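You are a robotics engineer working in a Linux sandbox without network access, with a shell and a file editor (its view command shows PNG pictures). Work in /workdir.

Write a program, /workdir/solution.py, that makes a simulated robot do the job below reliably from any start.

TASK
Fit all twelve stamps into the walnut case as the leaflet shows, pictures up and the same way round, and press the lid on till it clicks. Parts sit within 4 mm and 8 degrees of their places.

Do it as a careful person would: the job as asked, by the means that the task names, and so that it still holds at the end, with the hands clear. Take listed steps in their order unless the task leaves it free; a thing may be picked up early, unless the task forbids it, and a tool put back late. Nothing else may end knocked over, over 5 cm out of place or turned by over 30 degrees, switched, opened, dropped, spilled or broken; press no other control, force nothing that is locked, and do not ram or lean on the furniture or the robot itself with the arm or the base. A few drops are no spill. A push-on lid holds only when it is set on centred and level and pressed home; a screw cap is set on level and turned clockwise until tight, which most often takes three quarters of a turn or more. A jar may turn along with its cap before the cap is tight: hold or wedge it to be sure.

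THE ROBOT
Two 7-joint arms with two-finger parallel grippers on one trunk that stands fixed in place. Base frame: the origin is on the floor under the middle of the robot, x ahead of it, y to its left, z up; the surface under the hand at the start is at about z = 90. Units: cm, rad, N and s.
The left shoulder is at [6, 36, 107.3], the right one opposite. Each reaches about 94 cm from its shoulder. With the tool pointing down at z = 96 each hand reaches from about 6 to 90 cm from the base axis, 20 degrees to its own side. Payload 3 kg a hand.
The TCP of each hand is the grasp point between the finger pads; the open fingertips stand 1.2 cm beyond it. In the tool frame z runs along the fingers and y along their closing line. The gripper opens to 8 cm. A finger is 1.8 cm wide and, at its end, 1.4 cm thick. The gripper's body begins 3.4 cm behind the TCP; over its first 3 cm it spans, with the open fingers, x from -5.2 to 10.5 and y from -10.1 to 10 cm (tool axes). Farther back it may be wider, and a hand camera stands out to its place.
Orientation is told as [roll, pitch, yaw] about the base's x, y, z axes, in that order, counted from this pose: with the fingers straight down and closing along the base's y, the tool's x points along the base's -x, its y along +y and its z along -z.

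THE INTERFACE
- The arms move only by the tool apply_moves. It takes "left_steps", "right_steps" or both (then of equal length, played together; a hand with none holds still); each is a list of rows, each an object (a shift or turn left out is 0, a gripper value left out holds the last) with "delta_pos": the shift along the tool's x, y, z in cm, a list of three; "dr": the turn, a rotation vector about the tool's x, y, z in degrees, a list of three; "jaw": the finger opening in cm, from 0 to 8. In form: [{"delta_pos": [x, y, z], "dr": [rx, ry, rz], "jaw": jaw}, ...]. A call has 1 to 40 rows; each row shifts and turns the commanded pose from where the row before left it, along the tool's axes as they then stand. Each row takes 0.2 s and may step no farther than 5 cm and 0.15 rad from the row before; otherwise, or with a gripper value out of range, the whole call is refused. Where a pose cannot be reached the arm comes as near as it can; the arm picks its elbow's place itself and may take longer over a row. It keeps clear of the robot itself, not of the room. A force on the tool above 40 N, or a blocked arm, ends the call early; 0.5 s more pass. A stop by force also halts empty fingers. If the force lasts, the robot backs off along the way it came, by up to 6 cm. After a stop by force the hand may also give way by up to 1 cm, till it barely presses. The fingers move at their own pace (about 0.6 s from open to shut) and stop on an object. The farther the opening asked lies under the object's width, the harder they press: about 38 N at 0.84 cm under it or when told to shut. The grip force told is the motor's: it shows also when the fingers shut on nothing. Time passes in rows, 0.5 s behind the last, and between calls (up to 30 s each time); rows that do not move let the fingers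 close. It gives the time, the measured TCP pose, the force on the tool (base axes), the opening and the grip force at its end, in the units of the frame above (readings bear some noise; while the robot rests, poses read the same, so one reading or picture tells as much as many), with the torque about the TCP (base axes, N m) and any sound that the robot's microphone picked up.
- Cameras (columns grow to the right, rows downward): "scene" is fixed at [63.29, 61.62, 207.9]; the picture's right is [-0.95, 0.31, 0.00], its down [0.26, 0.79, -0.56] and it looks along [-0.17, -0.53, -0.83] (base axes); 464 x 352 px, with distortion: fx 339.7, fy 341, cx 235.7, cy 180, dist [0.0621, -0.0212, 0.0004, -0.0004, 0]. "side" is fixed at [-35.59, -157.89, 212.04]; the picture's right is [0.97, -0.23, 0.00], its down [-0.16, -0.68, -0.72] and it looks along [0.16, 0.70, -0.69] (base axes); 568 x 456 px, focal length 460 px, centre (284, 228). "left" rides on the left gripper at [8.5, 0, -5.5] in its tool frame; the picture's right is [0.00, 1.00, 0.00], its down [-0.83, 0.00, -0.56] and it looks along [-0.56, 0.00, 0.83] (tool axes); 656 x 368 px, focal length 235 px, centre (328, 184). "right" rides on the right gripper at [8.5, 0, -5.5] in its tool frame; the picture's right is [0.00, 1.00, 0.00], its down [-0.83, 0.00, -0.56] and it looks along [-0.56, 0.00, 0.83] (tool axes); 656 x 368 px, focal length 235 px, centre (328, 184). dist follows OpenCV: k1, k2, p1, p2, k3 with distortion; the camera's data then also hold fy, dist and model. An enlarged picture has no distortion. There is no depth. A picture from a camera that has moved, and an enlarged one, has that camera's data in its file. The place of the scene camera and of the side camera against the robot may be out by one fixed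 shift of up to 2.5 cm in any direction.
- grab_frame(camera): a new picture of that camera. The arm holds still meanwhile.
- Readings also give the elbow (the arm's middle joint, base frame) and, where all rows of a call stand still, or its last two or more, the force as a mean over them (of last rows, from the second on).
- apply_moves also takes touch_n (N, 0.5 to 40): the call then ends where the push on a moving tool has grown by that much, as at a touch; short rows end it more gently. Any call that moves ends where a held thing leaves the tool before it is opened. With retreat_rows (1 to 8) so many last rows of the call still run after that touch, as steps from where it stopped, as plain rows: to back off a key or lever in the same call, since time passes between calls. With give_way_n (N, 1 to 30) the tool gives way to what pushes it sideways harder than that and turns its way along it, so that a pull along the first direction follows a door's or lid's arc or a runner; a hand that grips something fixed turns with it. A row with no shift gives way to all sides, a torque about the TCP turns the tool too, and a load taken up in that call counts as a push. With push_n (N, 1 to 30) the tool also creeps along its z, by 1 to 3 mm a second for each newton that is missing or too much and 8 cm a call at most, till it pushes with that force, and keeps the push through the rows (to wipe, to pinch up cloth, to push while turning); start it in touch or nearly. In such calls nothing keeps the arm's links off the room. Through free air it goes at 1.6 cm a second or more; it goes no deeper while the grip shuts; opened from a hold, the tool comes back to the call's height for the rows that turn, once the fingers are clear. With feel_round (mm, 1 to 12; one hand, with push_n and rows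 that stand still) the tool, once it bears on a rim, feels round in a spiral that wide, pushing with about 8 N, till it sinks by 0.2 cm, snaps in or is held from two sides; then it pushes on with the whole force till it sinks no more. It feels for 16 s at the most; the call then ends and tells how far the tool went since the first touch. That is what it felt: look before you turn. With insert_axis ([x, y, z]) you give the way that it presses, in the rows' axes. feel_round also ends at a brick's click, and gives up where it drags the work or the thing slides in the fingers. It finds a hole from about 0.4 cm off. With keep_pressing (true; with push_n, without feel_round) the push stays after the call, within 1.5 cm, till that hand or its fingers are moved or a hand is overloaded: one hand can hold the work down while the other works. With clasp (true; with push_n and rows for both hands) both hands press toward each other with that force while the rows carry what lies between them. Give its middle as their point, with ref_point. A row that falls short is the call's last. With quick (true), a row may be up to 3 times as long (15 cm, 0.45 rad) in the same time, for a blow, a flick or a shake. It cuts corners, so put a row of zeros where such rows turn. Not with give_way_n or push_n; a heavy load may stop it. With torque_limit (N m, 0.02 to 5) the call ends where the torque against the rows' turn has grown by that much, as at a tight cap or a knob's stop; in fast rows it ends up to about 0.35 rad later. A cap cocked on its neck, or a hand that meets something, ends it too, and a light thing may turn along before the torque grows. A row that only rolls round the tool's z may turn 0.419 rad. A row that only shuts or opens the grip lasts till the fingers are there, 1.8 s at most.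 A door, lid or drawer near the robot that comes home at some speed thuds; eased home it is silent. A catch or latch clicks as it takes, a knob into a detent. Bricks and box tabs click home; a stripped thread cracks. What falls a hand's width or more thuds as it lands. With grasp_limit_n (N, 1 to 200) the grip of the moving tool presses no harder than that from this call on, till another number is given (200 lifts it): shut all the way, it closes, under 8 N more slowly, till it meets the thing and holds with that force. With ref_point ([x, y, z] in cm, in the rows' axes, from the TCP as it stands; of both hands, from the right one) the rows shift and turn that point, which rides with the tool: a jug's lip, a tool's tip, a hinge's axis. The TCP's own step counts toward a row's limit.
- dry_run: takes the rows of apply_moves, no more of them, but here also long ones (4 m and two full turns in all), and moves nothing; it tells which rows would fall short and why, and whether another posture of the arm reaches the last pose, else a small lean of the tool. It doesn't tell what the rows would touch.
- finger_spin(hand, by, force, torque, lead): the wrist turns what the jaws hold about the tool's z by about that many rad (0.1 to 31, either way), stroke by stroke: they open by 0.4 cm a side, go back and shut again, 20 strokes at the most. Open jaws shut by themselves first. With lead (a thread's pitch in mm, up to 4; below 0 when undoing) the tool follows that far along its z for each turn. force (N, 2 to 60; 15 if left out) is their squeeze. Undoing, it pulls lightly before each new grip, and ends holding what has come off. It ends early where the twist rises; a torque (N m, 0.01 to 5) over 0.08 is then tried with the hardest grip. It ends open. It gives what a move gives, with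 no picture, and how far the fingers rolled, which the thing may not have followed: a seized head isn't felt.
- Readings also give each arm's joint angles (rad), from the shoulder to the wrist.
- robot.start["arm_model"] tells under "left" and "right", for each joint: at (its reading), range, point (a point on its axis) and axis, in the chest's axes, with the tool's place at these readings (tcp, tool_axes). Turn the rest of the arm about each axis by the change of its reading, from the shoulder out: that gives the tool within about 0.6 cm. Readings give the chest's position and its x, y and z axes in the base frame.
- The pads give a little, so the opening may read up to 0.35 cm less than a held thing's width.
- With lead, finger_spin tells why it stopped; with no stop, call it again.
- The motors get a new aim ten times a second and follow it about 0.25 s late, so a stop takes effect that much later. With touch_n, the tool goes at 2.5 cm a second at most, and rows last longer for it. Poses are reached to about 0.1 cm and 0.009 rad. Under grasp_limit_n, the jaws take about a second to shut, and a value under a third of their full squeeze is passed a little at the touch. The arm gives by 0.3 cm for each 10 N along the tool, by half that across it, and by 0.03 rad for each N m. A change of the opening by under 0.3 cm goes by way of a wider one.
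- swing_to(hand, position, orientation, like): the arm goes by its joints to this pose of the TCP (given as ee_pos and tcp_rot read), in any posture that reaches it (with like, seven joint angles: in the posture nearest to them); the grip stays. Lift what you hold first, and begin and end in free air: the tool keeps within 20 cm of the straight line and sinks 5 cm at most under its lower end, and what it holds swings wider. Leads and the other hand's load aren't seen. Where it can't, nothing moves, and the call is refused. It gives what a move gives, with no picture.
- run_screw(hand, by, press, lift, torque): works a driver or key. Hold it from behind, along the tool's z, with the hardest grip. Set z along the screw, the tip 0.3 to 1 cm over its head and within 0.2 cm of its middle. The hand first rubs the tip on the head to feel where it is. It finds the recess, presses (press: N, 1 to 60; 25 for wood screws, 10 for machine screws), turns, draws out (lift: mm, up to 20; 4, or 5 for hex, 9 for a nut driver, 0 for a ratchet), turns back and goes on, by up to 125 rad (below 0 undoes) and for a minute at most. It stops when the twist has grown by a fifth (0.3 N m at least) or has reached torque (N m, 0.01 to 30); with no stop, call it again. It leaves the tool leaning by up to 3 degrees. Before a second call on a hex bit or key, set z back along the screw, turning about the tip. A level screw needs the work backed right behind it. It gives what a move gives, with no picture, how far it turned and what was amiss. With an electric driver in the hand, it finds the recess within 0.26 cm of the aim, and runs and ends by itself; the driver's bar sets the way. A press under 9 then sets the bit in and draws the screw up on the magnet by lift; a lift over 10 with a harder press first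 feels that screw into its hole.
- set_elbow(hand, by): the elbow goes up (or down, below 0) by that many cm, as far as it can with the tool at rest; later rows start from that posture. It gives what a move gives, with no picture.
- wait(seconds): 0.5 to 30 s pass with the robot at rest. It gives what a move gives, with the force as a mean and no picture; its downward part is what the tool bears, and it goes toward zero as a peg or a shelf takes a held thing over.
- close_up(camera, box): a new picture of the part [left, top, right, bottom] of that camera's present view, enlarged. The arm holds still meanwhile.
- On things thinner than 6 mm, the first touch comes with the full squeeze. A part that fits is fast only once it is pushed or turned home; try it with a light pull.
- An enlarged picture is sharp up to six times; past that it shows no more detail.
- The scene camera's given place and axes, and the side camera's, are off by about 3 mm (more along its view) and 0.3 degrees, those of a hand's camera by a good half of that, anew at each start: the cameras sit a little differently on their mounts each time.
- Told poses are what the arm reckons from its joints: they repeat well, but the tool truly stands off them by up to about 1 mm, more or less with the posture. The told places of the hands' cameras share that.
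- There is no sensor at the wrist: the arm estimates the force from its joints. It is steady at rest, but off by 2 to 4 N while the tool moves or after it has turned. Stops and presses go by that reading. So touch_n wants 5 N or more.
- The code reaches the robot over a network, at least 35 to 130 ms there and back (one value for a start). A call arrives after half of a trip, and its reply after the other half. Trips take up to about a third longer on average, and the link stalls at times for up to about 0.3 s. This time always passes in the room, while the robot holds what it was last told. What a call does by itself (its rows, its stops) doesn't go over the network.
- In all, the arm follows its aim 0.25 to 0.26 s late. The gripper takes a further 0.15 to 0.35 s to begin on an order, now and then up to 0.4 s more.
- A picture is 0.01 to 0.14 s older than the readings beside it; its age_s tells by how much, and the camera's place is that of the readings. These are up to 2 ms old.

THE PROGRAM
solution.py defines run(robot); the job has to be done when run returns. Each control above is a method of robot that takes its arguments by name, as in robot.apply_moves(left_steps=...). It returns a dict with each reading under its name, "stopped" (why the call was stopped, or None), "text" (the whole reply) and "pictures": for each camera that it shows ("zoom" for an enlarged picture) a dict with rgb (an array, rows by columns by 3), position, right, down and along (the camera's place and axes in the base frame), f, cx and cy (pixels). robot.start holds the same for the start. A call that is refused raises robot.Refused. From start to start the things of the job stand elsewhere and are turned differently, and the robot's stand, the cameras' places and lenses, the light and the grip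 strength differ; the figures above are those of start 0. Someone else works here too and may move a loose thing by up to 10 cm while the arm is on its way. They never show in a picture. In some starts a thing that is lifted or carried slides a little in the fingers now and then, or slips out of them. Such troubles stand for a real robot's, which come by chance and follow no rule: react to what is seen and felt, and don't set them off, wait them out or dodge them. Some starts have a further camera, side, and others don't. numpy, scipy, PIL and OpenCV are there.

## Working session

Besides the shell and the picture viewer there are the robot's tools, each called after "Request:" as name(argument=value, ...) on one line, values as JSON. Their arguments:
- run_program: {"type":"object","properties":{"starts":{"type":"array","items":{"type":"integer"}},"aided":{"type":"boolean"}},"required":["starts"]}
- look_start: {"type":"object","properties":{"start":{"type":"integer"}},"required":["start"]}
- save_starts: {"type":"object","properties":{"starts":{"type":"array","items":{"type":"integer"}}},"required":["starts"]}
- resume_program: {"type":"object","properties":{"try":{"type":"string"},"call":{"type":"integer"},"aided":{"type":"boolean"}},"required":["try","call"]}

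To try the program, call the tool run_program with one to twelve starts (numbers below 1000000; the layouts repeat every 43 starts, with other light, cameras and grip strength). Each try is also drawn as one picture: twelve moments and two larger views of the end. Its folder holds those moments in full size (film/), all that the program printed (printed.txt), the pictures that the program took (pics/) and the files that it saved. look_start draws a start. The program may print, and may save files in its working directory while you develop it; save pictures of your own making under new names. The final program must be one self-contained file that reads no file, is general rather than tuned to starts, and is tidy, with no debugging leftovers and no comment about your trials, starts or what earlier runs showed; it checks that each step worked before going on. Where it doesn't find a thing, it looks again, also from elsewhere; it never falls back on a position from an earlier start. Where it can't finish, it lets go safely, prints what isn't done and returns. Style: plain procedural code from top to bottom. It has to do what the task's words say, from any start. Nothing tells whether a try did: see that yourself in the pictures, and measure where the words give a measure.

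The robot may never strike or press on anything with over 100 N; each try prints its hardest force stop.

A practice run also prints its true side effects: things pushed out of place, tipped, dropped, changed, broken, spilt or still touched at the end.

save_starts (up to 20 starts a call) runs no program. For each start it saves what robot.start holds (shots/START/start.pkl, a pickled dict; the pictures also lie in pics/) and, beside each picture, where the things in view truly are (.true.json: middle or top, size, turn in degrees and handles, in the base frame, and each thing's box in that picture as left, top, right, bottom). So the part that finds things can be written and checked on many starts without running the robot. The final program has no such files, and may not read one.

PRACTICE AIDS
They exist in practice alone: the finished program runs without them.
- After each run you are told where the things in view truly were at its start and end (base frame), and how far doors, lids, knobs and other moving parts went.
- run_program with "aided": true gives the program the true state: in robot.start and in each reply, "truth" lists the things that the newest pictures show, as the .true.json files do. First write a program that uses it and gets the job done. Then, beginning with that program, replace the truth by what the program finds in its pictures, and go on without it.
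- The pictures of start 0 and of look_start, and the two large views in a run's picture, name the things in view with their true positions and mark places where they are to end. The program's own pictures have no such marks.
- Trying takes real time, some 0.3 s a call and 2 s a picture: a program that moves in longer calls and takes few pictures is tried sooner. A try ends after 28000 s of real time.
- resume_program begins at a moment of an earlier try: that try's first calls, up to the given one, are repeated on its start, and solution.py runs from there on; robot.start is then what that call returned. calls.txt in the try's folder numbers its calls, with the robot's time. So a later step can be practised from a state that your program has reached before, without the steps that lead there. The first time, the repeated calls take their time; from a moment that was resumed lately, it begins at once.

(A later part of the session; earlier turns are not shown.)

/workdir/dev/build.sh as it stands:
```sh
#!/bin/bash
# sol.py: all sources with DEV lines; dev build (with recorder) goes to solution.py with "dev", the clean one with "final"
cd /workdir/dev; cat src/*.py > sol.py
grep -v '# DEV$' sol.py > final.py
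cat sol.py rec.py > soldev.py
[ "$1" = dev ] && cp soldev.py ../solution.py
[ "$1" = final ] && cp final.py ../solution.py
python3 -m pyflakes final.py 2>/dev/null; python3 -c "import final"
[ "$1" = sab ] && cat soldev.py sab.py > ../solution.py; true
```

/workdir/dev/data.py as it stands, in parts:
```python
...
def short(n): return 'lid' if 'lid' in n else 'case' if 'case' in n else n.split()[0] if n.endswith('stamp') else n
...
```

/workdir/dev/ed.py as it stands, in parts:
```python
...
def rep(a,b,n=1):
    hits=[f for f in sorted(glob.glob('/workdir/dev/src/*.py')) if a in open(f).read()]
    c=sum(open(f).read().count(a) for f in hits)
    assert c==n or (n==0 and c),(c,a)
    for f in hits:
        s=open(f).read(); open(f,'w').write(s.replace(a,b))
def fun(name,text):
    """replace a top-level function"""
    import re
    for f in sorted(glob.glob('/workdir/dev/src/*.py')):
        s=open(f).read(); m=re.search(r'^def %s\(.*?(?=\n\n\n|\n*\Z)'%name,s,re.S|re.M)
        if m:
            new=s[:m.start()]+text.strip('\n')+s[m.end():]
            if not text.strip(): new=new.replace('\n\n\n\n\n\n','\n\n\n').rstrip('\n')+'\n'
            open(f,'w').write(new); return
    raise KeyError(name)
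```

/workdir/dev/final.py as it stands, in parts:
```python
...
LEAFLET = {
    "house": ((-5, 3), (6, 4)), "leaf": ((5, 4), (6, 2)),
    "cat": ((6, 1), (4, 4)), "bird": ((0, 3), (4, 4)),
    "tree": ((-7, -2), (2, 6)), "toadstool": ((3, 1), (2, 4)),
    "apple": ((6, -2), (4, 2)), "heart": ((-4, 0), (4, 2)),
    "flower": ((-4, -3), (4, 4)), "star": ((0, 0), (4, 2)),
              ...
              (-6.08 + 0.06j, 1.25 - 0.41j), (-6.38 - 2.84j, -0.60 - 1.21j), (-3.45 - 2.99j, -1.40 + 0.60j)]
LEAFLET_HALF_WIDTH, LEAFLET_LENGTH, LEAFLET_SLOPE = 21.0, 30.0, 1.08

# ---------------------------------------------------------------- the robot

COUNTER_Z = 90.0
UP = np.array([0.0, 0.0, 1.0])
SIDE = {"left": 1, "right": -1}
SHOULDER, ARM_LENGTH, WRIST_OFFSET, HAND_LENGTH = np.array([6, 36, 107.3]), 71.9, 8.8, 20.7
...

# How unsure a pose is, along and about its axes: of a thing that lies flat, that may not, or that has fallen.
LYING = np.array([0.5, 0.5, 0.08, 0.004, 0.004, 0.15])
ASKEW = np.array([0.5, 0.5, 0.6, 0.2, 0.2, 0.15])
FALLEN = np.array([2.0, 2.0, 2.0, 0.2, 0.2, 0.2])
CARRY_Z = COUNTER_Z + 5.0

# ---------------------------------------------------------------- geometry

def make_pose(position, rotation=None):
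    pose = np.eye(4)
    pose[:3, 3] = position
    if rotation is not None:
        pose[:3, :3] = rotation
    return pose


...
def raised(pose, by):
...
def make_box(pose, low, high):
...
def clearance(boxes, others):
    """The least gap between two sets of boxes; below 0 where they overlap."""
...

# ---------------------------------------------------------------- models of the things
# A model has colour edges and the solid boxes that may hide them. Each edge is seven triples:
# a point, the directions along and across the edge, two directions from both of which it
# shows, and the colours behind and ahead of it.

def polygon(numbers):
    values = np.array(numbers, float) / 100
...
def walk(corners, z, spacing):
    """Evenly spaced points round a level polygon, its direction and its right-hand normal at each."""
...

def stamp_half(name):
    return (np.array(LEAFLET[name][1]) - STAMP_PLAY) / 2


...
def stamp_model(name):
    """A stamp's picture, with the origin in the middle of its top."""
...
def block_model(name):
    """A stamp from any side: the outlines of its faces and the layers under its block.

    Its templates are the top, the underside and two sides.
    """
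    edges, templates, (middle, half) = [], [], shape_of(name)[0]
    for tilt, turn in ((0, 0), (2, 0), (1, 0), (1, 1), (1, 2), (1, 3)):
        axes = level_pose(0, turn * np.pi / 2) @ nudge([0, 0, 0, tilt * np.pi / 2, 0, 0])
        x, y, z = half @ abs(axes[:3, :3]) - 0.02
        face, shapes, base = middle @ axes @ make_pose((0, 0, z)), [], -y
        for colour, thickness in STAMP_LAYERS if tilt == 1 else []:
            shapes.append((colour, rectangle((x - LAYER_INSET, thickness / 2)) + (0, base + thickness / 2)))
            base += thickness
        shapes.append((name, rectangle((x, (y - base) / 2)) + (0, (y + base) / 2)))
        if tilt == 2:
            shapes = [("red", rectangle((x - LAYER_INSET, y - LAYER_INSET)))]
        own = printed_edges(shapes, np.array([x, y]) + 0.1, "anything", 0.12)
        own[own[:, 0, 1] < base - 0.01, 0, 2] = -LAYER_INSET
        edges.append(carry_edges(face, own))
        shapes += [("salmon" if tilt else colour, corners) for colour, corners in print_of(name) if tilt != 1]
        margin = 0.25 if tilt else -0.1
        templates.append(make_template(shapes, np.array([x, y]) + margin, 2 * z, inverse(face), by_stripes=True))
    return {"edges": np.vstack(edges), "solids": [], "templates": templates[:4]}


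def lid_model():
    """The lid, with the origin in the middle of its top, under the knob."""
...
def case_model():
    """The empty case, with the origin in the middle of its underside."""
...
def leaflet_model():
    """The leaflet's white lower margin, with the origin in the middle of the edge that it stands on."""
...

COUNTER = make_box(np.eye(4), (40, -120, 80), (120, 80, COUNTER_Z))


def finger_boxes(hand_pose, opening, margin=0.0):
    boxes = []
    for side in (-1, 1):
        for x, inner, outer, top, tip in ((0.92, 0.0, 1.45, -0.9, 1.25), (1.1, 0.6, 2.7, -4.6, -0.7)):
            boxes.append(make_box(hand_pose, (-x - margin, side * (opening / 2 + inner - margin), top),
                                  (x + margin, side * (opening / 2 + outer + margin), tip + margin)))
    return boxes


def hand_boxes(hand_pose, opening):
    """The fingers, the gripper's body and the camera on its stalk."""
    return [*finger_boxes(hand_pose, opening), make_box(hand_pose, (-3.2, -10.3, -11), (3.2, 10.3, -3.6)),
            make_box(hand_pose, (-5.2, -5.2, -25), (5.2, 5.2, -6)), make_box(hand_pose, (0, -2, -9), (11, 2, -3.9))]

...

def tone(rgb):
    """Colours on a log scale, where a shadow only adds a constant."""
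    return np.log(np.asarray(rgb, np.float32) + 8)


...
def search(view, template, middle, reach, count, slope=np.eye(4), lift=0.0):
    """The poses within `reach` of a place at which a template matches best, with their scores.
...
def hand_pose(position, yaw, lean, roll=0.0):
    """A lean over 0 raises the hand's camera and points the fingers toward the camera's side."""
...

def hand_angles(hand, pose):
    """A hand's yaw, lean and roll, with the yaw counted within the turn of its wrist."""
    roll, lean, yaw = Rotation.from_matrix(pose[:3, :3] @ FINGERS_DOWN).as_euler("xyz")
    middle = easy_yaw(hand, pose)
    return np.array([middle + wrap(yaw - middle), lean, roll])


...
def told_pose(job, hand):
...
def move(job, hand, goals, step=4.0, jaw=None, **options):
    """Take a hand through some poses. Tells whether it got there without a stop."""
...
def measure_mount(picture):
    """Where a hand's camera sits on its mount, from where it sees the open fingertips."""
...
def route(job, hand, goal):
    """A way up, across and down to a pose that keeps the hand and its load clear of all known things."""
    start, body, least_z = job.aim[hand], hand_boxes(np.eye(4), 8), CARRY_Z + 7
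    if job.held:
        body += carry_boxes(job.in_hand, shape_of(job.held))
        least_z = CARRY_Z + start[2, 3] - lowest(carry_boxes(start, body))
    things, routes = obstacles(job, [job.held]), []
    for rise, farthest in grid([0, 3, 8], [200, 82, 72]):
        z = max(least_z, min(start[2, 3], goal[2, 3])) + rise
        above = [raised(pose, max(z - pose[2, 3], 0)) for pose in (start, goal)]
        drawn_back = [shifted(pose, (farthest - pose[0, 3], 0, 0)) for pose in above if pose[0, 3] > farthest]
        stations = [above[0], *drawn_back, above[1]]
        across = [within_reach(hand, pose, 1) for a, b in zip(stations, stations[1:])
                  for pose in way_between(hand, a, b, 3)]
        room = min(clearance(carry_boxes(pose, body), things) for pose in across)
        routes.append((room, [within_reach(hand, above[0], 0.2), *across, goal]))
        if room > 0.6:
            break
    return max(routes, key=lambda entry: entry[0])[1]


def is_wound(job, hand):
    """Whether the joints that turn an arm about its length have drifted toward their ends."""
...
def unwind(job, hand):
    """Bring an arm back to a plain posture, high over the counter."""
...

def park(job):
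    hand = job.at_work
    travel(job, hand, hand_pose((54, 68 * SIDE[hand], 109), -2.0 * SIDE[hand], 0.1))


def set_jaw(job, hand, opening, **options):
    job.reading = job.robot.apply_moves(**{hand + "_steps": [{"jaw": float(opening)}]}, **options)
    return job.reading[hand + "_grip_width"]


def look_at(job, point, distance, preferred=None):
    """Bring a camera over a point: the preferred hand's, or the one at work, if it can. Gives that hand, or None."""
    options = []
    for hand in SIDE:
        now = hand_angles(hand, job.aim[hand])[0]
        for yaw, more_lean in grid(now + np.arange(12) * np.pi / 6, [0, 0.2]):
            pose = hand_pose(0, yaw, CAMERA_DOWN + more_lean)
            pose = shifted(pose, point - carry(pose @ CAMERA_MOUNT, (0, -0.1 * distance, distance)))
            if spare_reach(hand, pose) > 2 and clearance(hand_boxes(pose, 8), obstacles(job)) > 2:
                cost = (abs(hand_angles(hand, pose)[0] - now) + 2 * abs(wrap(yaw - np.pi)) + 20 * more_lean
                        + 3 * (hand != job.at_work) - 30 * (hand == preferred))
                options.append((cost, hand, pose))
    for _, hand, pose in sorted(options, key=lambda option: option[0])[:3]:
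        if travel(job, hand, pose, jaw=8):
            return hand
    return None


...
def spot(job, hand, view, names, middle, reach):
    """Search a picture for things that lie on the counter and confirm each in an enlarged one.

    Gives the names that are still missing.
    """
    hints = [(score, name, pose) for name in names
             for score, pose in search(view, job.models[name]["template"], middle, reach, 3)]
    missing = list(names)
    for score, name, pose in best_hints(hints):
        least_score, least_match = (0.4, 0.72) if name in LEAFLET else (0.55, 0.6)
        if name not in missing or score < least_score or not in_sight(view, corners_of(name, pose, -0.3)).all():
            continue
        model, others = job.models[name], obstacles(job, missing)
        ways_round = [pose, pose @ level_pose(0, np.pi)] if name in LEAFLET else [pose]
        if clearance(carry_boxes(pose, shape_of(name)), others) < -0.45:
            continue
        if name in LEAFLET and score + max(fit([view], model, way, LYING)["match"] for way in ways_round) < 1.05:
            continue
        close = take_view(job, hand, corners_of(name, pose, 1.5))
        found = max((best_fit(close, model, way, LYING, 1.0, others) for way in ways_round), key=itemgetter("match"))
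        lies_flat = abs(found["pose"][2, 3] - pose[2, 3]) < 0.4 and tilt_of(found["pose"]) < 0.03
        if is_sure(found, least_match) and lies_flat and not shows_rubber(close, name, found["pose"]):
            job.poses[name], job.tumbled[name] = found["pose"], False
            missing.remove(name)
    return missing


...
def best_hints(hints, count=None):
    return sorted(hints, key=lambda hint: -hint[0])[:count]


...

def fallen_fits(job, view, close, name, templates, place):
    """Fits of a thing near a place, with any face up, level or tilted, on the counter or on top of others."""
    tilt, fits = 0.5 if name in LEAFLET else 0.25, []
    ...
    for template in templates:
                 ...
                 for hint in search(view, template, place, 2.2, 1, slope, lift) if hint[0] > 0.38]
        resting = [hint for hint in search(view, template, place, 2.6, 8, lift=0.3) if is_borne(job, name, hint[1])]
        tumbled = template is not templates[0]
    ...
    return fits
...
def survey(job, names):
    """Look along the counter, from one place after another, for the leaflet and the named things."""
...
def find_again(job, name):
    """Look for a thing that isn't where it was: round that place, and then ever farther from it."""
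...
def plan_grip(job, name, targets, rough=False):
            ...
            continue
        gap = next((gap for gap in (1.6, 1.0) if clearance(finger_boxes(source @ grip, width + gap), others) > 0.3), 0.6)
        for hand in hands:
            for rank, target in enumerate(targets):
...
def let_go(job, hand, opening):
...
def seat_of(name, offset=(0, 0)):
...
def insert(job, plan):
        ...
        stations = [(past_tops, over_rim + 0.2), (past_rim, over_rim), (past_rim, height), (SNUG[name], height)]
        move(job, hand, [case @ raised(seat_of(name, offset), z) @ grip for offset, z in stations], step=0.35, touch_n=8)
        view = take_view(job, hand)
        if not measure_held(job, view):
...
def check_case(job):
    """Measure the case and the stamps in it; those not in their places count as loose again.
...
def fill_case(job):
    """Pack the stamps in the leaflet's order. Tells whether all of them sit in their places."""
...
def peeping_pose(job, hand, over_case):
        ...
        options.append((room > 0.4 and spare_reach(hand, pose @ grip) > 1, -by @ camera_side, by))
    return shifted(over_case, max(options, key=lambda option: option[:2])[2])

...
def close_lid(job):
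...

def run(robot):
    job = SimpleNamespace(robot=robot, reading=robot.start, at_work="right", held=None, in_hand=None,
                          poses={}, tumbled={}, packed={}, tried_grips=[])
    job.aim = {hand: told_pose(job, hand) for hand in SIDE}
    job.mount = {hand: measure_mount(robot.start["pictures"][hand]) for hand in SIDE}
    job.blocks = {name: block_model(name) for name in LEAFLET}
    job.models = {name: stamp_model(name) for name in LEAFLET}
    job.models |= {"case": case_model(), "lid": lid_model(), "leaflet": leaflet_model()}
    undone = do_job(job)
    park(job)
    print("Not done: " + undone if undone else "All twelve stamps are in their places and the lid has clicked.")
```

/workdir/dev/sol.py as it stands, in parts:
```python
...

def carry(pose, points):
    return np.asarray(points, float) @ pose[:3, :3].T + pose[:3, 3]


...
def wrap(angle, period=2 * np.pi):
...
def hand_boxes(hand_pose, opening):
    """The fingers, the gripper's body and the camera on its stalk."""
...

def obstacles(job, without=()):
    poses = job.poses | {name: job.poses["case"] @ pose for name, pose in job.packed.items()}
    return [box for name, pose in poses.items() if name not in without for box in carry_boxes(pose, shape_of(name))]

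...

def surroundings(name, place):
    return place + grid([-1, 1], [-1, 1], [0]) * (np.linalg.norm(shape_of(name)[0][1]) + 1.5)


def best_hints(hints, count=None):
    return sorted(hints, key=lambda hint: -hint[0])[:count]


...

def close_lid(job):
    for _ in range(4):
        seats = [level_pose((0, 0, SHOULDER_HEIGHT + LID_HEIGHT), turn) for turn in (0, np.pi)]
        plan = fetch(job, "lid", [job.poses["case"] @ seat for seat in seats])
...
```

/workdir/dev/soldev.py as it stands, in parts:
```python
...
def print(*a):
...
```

View /workdir/runs/023_start12/film.png

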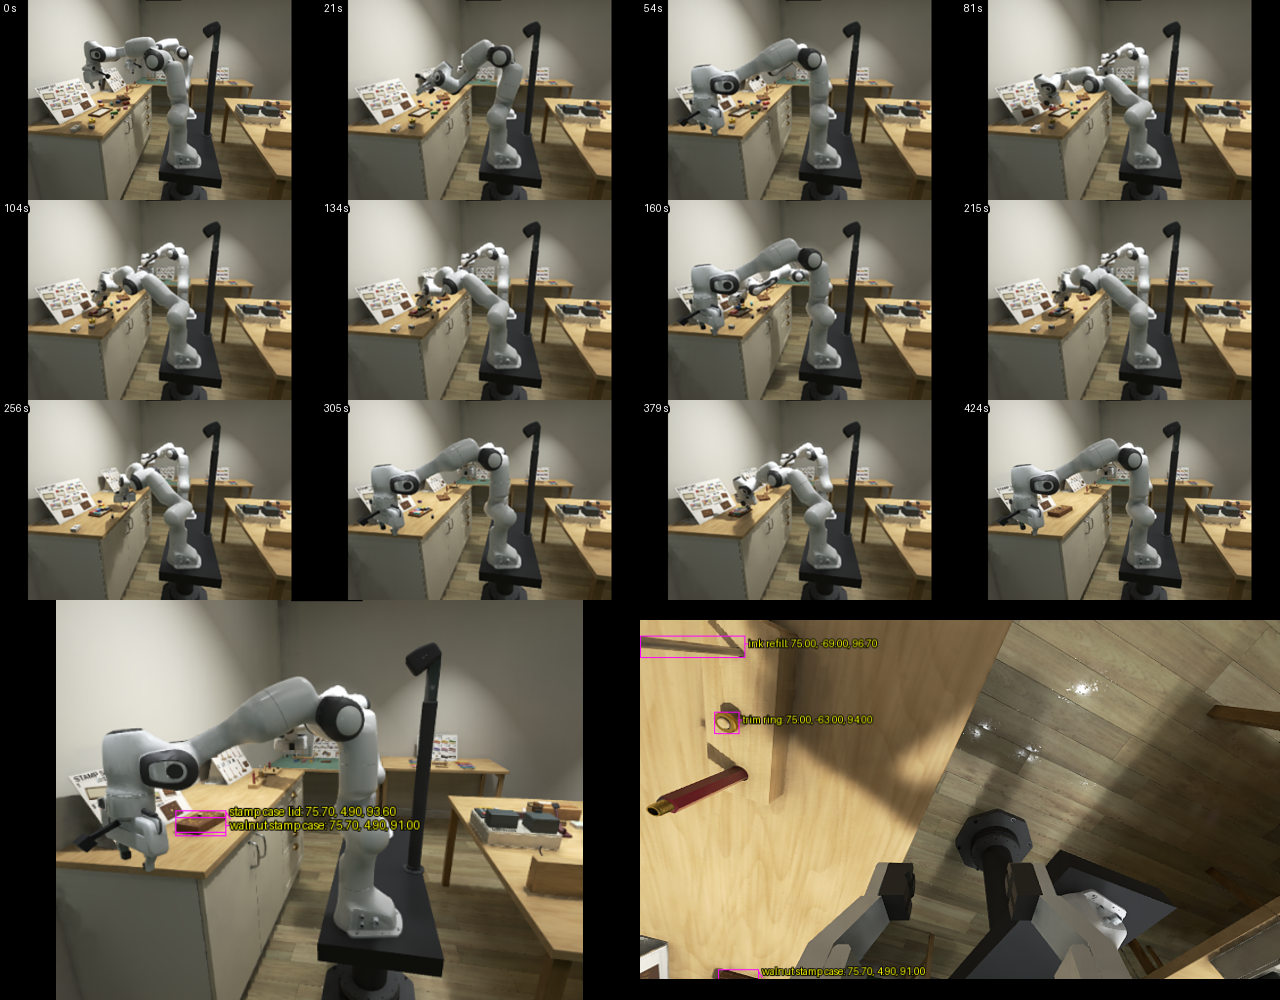

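```bash
cd /workdir/dev && cat > /tmp/e.py <<'E'
from ed import *
import re
def take(name):
    for f in sorted(glob.glob('/workdir/dev/src/*.py')):
        s=open(f).read(); m=re.search(r'^def %s\(.*?(?=\n\n\n|\n*\Z)'%name,s,re.S|re.M)
        if m:
            text=m.group(0); fun(name,''); return text
def before(name,other):
    t=take(name); rep('\ndef %s('%other,'\n'+t+'\n\n\ndef %s('%other)
# constants to the head
consts='''# How unsure a pose is, along and about its axes: of a thing that lies flat, that may not, or that has fallen.
LYING = np.array([0.5, 0.5, 0.08, 0.004, 0.004, 0.15])
ASKEW = np.array([0.5, 0.5, 0.6, 0.2, 0.2, 0.15])
FALLEN = np.array([2.0, 2.0, 2.0, 0.2, 0.2, 0.2])
'''
rep(consts+'CARRY_Z = COUNTER_Z + 5.0\n','')
rep('LEAFLET_SLOPE = 21.0, 30.0, 1.08\n','LEAFLET_SLOPE = 21.0, 30.0, 1.08\n\n'+consts)
rep('COUNTER_Z = 90.0\n','COUNTER_Z = 90.0\nCARRY_Z = COUNTER_Z + 5.0  # of a load\'s underside\n')
before('tone','polygon'); before('looks','polygon')
before('stamp_half','tone'); before('shape_of','tone'); before('finger_boxes','tone'); before('hand_boxes','tone')
rep('COUNTER = make_box(np.eye(4), (40, -120, 80), (120, 80, COUNTER_Z))','')
rep("CARRY_Z = COUNTER_Z + 5.0  # of a load's underside\n","CARRY_Z = COUNTER_Z + 5.0  # of a load's underside\n")
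before('easy_yaw','hand_angles'); before('best_hints','spot'); before('is_borne','fallen_fits'); before('is_near','wrap')
before('wrap','make_pose'); before('unit','make_pose'); before('grid','make_pose')
hdr='''# ---------------------------------------------------------------- models of the things
# A model has colour edges and the solid boxes that may hide them. Each edge is seven triples:
# a point, the directions along and across the edge, two directions from both of which it
# shows, and the colours behind and ahead of it.

'''
rep(hdr,'''# ---------------------------------------------------------------- the room that things take up

COUNTER = make_box(np.eye(4), (40, -120, 80), (120, 80, COUNTER_Z))


''')
rep('def tone(',hdr+'def tone(')
fun('travel','''def go_to(job, hand, goal, jaw=None):
    """Take a hand to a pose by a clear route, with a second go if it falls short. Tells whether it got there."""
    arrived = move(job, hand, route(job, hand, goal), jaw=jaw)
    if not job.reading["stopped"] and is_wound(job, hand):
        unwind(job, hand)
        arrived = False
    return arrived or not job.reading["stopped"] and move(job, hand, route(job, hand, goal))
''')
fun('park','''def park(job):
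    hand = job.at_work
    go_to(job, hand, hand_pose((54, 68 * SIDE[hand], 109), -2.0 * SIDE[hand], 0.1))


def travel(job, hand, goal, jaw=None):
    """Take a hand to a pose, after the other hand has made room. Tells whether it got there."""
    if job.at_work != hand:
        park(job)
        job.at_work = hand
    return go_to(job, hand, goal, jaw)
''')
rep('''        gap = next((gap for gap in (1.6, 1.0) if clearance(finger_boxes(source @ grip, width + gap), others) > 0.3), 0.6)
''','''        wide_gaps = [gap for gap in (1.0, 1.6) if clearance(finger_boxes(source @ grip, width + gap), others) > 0.3]
        gap = max(wide_gaps, default=0.6)
''')
rep('''        move(job, hand, [case @ raised(seat_of(name, offset), z) @ grip for offset, z in stations], step=0.35, touch_n=8)
''','''        way_down = [case @ raised(seat_of(name, offset), z) @ grip for offset, z in stations]
        move(job, hand, way_down, step=0.35, touch_n=8)
''')
rep('key=lambda entry: entry[0])','key=itemgetter(0))')
rep('key=lambda option: option[0])','key=itemgetter(0))')
rep('key=lambda option: option[:2])','key=itemgetter(0, 1))')
rep('sorted(hints, key=lambda hint: -hint[0])','sorted(hints, key=itemgetter(0), reverse=True)')
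fun('do_job','''def new_job(robot):
    """All that the program knows: at first only where the hands are and what the things look like."""
    job = SimpleNamespace(
        robot=robot, reading=robot.start,
        at_work="right",  # the hand that is over the counter
        held=None, in_hand=None,  # what that hand holds, and its pose in the hand's frame
        poses={},  # of the case, the leaflet and the loose things
        packed={},  # the poses of the stamps that sit in their places, in the case's frame
        area=None,  # two corners of the part of the counter on which the things were found
        tumbled={}, tried_grips=[])
    job.aim = {hand: told_pose(job, hand) for hand in SIDE}
    job.mount = {hand: measure_mount(robot.start["pictures"][hand]) for hand in SIDE}
    job.blocks = {name: block_model(name) for name in LEAFLET}
    job.models = {name: stamp_model(name) for name in LEAFLET}
    job.models |= {"case": case_model(), "lid": lid_model(), "leaflet": leaflet_model()}
    return job


def do_job(job):
    """Find everything, pack the stamps and close the case. Gives what is not done, or None."""
    things = [*LEAFLET, "case", "lid"]
    survey(job, things)
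    for name in ["leaflet", *things]:
        if name not in job.poses and (name == "leaflet" or not find_again(job, name)):
            return f"nothing is packed, as the {name} was not found"
    places = [job.poses[name][:2, 3] for name in things]
    job.area = np.min(places, 0), np.max(places, 0)
    if not (check_case(job) and fill_case(job)):
        return "the lid is off; not packed: " + ", ".join(name for name in LEAFLET if name not in job.packed)
    if not close_lid(job):
        return "the lid has not clicked"
    return None
''')
fun('run','''def run(robot):
    job = new_job(robot)
    robot.job = job  # DEV
    try:
        undone = do_job(job)
    except robot.Refused as refusal:
        undone = f"the case is open with {len(job.packed)} stamps in it, as a call was refused: {refusal}"
    if job.held:
        move(job, job.at_work, [raised(job.aim[job.at_work], -25)], step=0.5, touch_n=8)
        let_go(job, job.at_work, job.reading[job.at_work + "_grip_width"] + 1)
    park(job)
    print("Not done: " + undone if undone else "All twelve stamps are in their places and the lid has clicked.")
''')
for f in sorted(glob.glob('/workdir/dev/src/*.py')):
    s=re.sub(r'\n{4,}','\n\n\n',open(f).read()).strip('\n')+'\n'
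    open(f,'w').write(s if '00_' in f else '\n\n'+s)
E
./p /tmp/e.py; ./build.sh none; cat > /tmp/lint.py <<'E'
import ast,re,builtins
s=open('/workdir/dev/final.py').read(); t=ast.parse(s)
defs={}
for n in t.body:
    if isinstance(n,ast.FunctionDef): defs[n.name]=n.lineno
    if isinstance(n,ast.Assign):
        for x in ast.walk(n.targets[0]):
            if isinstance(x,ast.Name): defs[x.id]=n.lineno
uses={}
for n in ast.walk(t):
    if isinstance(n,ast.Name) and isinstance(n.ctx,ast.Load): uses.setdefault(n.id,[]).append(n.lineno)
for k,l in defs.items():
    if k not in uses: print('unused',k)
    elif min(uses[k])<l: print('early',k,min(uses[k]),l)
for f in t.body:
    if isinstance(f,ast.FunctionDef):
        st={n.id for n in ast.walk(f) if isinstance(n,ast.Name) and isinstance(n.ctx,ast.Store)}|{a.arg for a in ast.walk(f) if isinstance(a,ast.arg)}
        ld={n.id for n in ast.walk(f) if isinstance(n,ast.Name) and isinstance(n.ctx,ast.Load)}
        if st-ld-{'_'}: print(f.name,'unused',st-ld-{'_'})
        if st&set(defs): print(f.name,'shadows',st&set(defs))
        u=ld-st-set(defs)-set(dir(builtins))-{'np','cv2','fft','ndimage','Rotation','itemgetter','SimpleNamespace'}
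        if u: print(f.name,'undefined',u)
for i,l in enumerate(s.split('\n'),1):
    if len(l)>120 or l!=l.rstrip(): print('line',i,len(l))
print('blank runs',[s[:m.start()].count('\n') for m in re.finditer(r'\n{4,}',s)], 'lines',s.count('\n'))
E
python3 /tmp/lint.py; grep -n -B3 -A3 '^# -----' final.py | cut -c1-100 | head -120; grep -h leaflet ../runs/0[12]*/dev.txt | awk '$2=="leaflet"{print $3}' | sort -n | awk '{a[NR]=$1}END{print NR,a[1],a[int(NR/4)],a[int(NR/2)],a[NR]}'; for f in ../runs/02[349]*/dev.txt; do awk '$2=="leaflet" && $3>m{m=$3}END{printf "%.2f ",m}' $f; done
```

```text
early hand_pose 273 642
unused run
finger_boxes shadows {'hand_pose'}
hand_boxes shadows {'hand_pose'}
run undefined {'refusal'}
blank runs [] lines 1528
11-from scipy import fft, ndimage
12-from scipy.spatial.transform import Rotation
13-
14:# ---------------------------------------------------------------- the stamp set
15-
16-# The leaflet, in the order of its steps: each stamp's middle in the case and its cell.
17-# The case's x runs to the right of the pictures and its y toward their tops.
--
103-ASKEW = np.array([0.5, 0.5, 0.6, 0.2, 0.2, 0.15])
104-FALLEN = np.array([2.0, 2.0, 2.0, 0.2, 0.2, 0.2])
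105-
106:# ---------------------------------------------------------------- the robot
107-
108-COUNTER_Z = 90.0
109-CARRY_Z = COUNTER_Z + 5.0  # of a load's underside
--
118-TIP_OUTLINE, TIP_DEPTH = [381, 266, 486, 264, 555, 389, 488, 505, 401, 501, 382, 413, 366, 394, 
119-
120-
121:# ---------------------------------------------------------------- geometry
122-
123-def wrap(angle, period=2 * np.pi):
124-    return (angle + period / 2) % period - period / 2
--
240-    return blocked
241-
242-
243:# ---------------------------------------------------------------- the room that things take up
244-
245-COUNTER = make_box(np.eye(4), (40, -120, 80), (120, 80, COUNTER_Z))
246-
--
281-            make_box(hand_pose, (-5.2, -5.2, -25), (5.2, 5.2, -6)), make_box(hand_pose, (0, -2, 
282-
283-
284:# ---------------------------------------------------------------- models of the things
285-# A model has colour edges and the solid boxes that may hide them. Each edge is seven triples:
286-# a point, the directions along and across the edge, two directions from both of which it
287-# shows, and the colours behind and ahead of it.
--
451-    return {"edges": np.vstack(edges), "solids": []}
452-
453-
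454:# ---------------------------------------------------------------- measuring in pictures
455-
456-
457-def make_view(picture, mount, opening):
--
637-            for i, j in np.argwhere(peaks)[np.argsort(-best[peaks])[:count]]]
638-
639-
640:# ---------------------------------------------------------------- moving the hands
641-
642-def hand_pose(position, yaw, lean, roll=0.0):
643-    """A lean over 0 raises the hand's camera and points the fingers toward the camera's side.""
--
815-    return None
816-
817-
818:# ---------------------------------------------------------------- finding the things
819-
820-def is_sure(found, least=0.6):
821-    return found["match"] > least and found["seen"] > 0.2
--
1021-    return {"edges": np.vstack(edges), "solids": solids}
1022-
1023-
1024:# ---------------------------------------------------------------- taking things up and setting
1025-
1026-def tip_drop(lean):
1027-    """How far the fingertips' lowest point is under the TCP."""
--
1246-    return None
1247-
1248-
1249:# ---------------------------------------------------------------- packing the stamps
1250-
1251-def seat_of(name, offset=(0, 0)):
1252-    return make_pose((*np.add(LEAFLET[name][0], offset), FLOOR_HEIGHT + STAMP_HEIGHT))
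--
1419-    return True
1420-
1421-
1422:# ---------------------------------------------------------------- the lid
1423-
1424-def peeping_pose(job, hand, over_case):
1425-    """Where to hold the lid, in the case's frame, so that the hand's camera sees the case besi
--
1479-    return False
1480-
1481-
1482:# ---------------------------------------------------------------- the job
1483-
1484-def new_job(robot):
1485-    """All that the program knows: at first only where the hands are and what the things look l
398 0.45302033 0.6811541 0.7553313 0.87431633
0.83 0.76 0.83 0.82 0.83 0.86 0.82 0.79 0.83 0.80 0.84 0.83 0.83 0.85 0.82 0.83 0.79 0.81 0.83 0.83 0.85 0.74 0.84 0.81 0.82 0.80 0.86 0.83 
```

```bash
cd /workdir/dev && cat > /tmp/e.py <<'E'
from ed import *
fun('finger_boxes','''def finger_boxes(pose, opening, margin=0.0):
    boxes = []
    for side in (-1, 1):
        for x, inner, outer, top, tip in ((0.92, 0.0, 1.45, -0.9, 1.25), (1.1, 0.6, 2.7, -4.6, -0.7)):
            boxes.append(make_box(pose, (-x - margin, side * (opening / 2 + inner - margin), top),
                                  (x + margin, side * (opening / 2 + outer + margin), tip + margin)))
    return boxes
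''')
fun('hand_boxes','''def hand_boxes(pose, opening):
    """The fingers, the gripper's body and the camera on its stalk."""
    return [*finger_boxes(pose, opening), make_box(pose, (-3.2, -10.3, -11), (3.2, 10.3, -3.6)),
            make_box(pose, (-5.2, -5.2, -25), (5.2, 5.2, -6)), make_box(pose, (0, -2, -9), (11, 2, -3.9))]
''')
rep('measuring in pictures\n\n\n','measuring in pictures\n\n')
rep('''def wrap(angle, period=2 * np.pi):
    return (angle + period / 2) % period - period / 2''','''def wrap(angle):
    return (angle + np.pi) % (2 * np.pi) - np.pi''')
rep('''def carry(pose, points):
''','''def carry(pose, points):
    """Points that are given in a pose's own frame, in the frame that the pose is given in."""
''')
rep('''def best_hints(hints, count=None):
''','''def best_hints(hints, count=None):
    """Hints, each with its score first, from the best one down."""
''')
rep('''def obstacles(job, without=()):
''','''def obstacles(job, without=()):
    """The boxes of all known things but some."""
''')
rep('''def surroundings(name, place):
''','''def surroundings(name, place):
    """The corners of a square that holds a thing at a place, however it lies."""
''')
rep('''def close_lid(job):
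''','''def close_lid(job):
    """Fetch the lid and press it on, either way round. Tells whether it clicked."""
''')
rep('''def park(job):
''','''def park(job):
    """Take the hand that is at work out of the way."""
''')
E
./p /tmp/e.py; grep -n "wrap(" src/*.py | cut -c1-150; ./build.sh none; python3 /tmp/lint.py; ./res.sh 029_start54 125 toadstool
```

```text
src/10_geom.py:5:def wrap(angle):
src/40_motion.py:20:    return np.array([middle + wrap(yaw - middle), lean, roll])
src/40_motion.py:177:                cost = (abs(hand_angles(hand, pose)[0] - now) + 2 * abs(wrap(yaw - np.pi)) + 20 * more_lean
unused run
run undefined {'refusal'}
blank runs [] lines 1533
```

Request:
resume_program(try="029_start54", call=125, aided=true)

```text
start 54: the program ran to its end; ended at 313 s after 54 calls; force stops 0; side effects: none; picture: runs/031_start54/film.png
truly, at the start (base frame, cm): walnut stamp case middle [75.7, 5.6, 91.0], turned -176.0 degrees; house stamp middle [77.0, -18.0, 91.3], turned 10.0 degrees; bird stamp middle [79.3, -34.2, 91.3], turned -39.0 degrees; leaf stamp middle [73.7, 16.1, 91.3], turned -30.0 degrees; toadstool stamp middle [62.2, 18.0, 91.3], turned -53.0 degrees; cat stamp middle [60.7, 4.4, 91.3], turned 54.0 degrees; tree stamp middle [64.8, -24.0, 91.3], turned 139.0 degrees; heart stamp middle [74.3, -7.0, 91.3], turned 21.0 degrees; star stamp middle [84.8, -8.8, 91.3], turned 179.0 degrees; flower stamp middle [59.6, -4.3, 91.3], turned -24.0 degrees; cup stamp middle [85.0, 17.2, 91.3], turned 150.0 degrees; apple stamp middle [74.7, 29.5, 91.3], turned 44.0 degrees; cloud stamp middle [66.8, -15.0, 91.3], turned 169.0 degrees; stamp case lid middle [64.7, -40.8, 92.2], turned 85.0 degrees
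truly, at the end (base frame, cm): walnut stamp case middle [76.0, 5.5, 91.0], turned -176.0 degrees; house stamp middle [81.2, 2.9, 91.9], turned -176.0 degrees; bird stamp middle [76.2, 2.5, 91.9], turned -176.0 degrees; leaf stamp middle [71.2, 1.1, 91.9], turned -176.0 degrees; toadstool stamp middle [72.9, 4.2, 91.9], turned -176.0 degrees; cat stamp middle [70.0, 3.9, 91.9], turned -176.0 degrees; tree stamp middle [82.8, 8.0, 91.9], turned -176.0 degrees; heart stamp middle [74.3, -7.0, 91.3], turned 21.0 degrees; star stamp middle [84.8, -8.8, 91.3], turned 179.0 degrees; flower stamp middle [59.6, -4.3, 91.3], turned -24.0 degrees; cup stamp middle [85.0, 17.2, 91.3], turned 150.0 degrees; apple stamp middle [74.7, 29.5, 91.3], turned 44.0 degrees; cloud stamp middle [66.8, -15.0, 91.3], turned 169.0 degrees; stamp case lid middle [64.7, -40.8, 92.2], turned 85.0 degrees; leaflet middle [101.1, -3.0, 103.3], turned -89.0 degrees
truly, parts that move: left stock cupboard door turns from 0 (shut) to 108 (open) degrees: 0 at the start, 0 to 0 on the way, 0 at the end
real 76 cpu 30 packed 6  54 END False 6
```

```bash
cd /workdir/dev && ./build.sh dev; cp -r src keep/src032; cp /tmp/lint.py lint.py; python3 -c "print([l+43*k for l,k in zip([0,1,2,7,9,13,18,20,22,24,26,29],range(10,200,7))])"
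```

```text
[430, 732, 1034, 1340, 1643, 1948, 2254, 2557, 2860, 3163, 3466, 3770]
```

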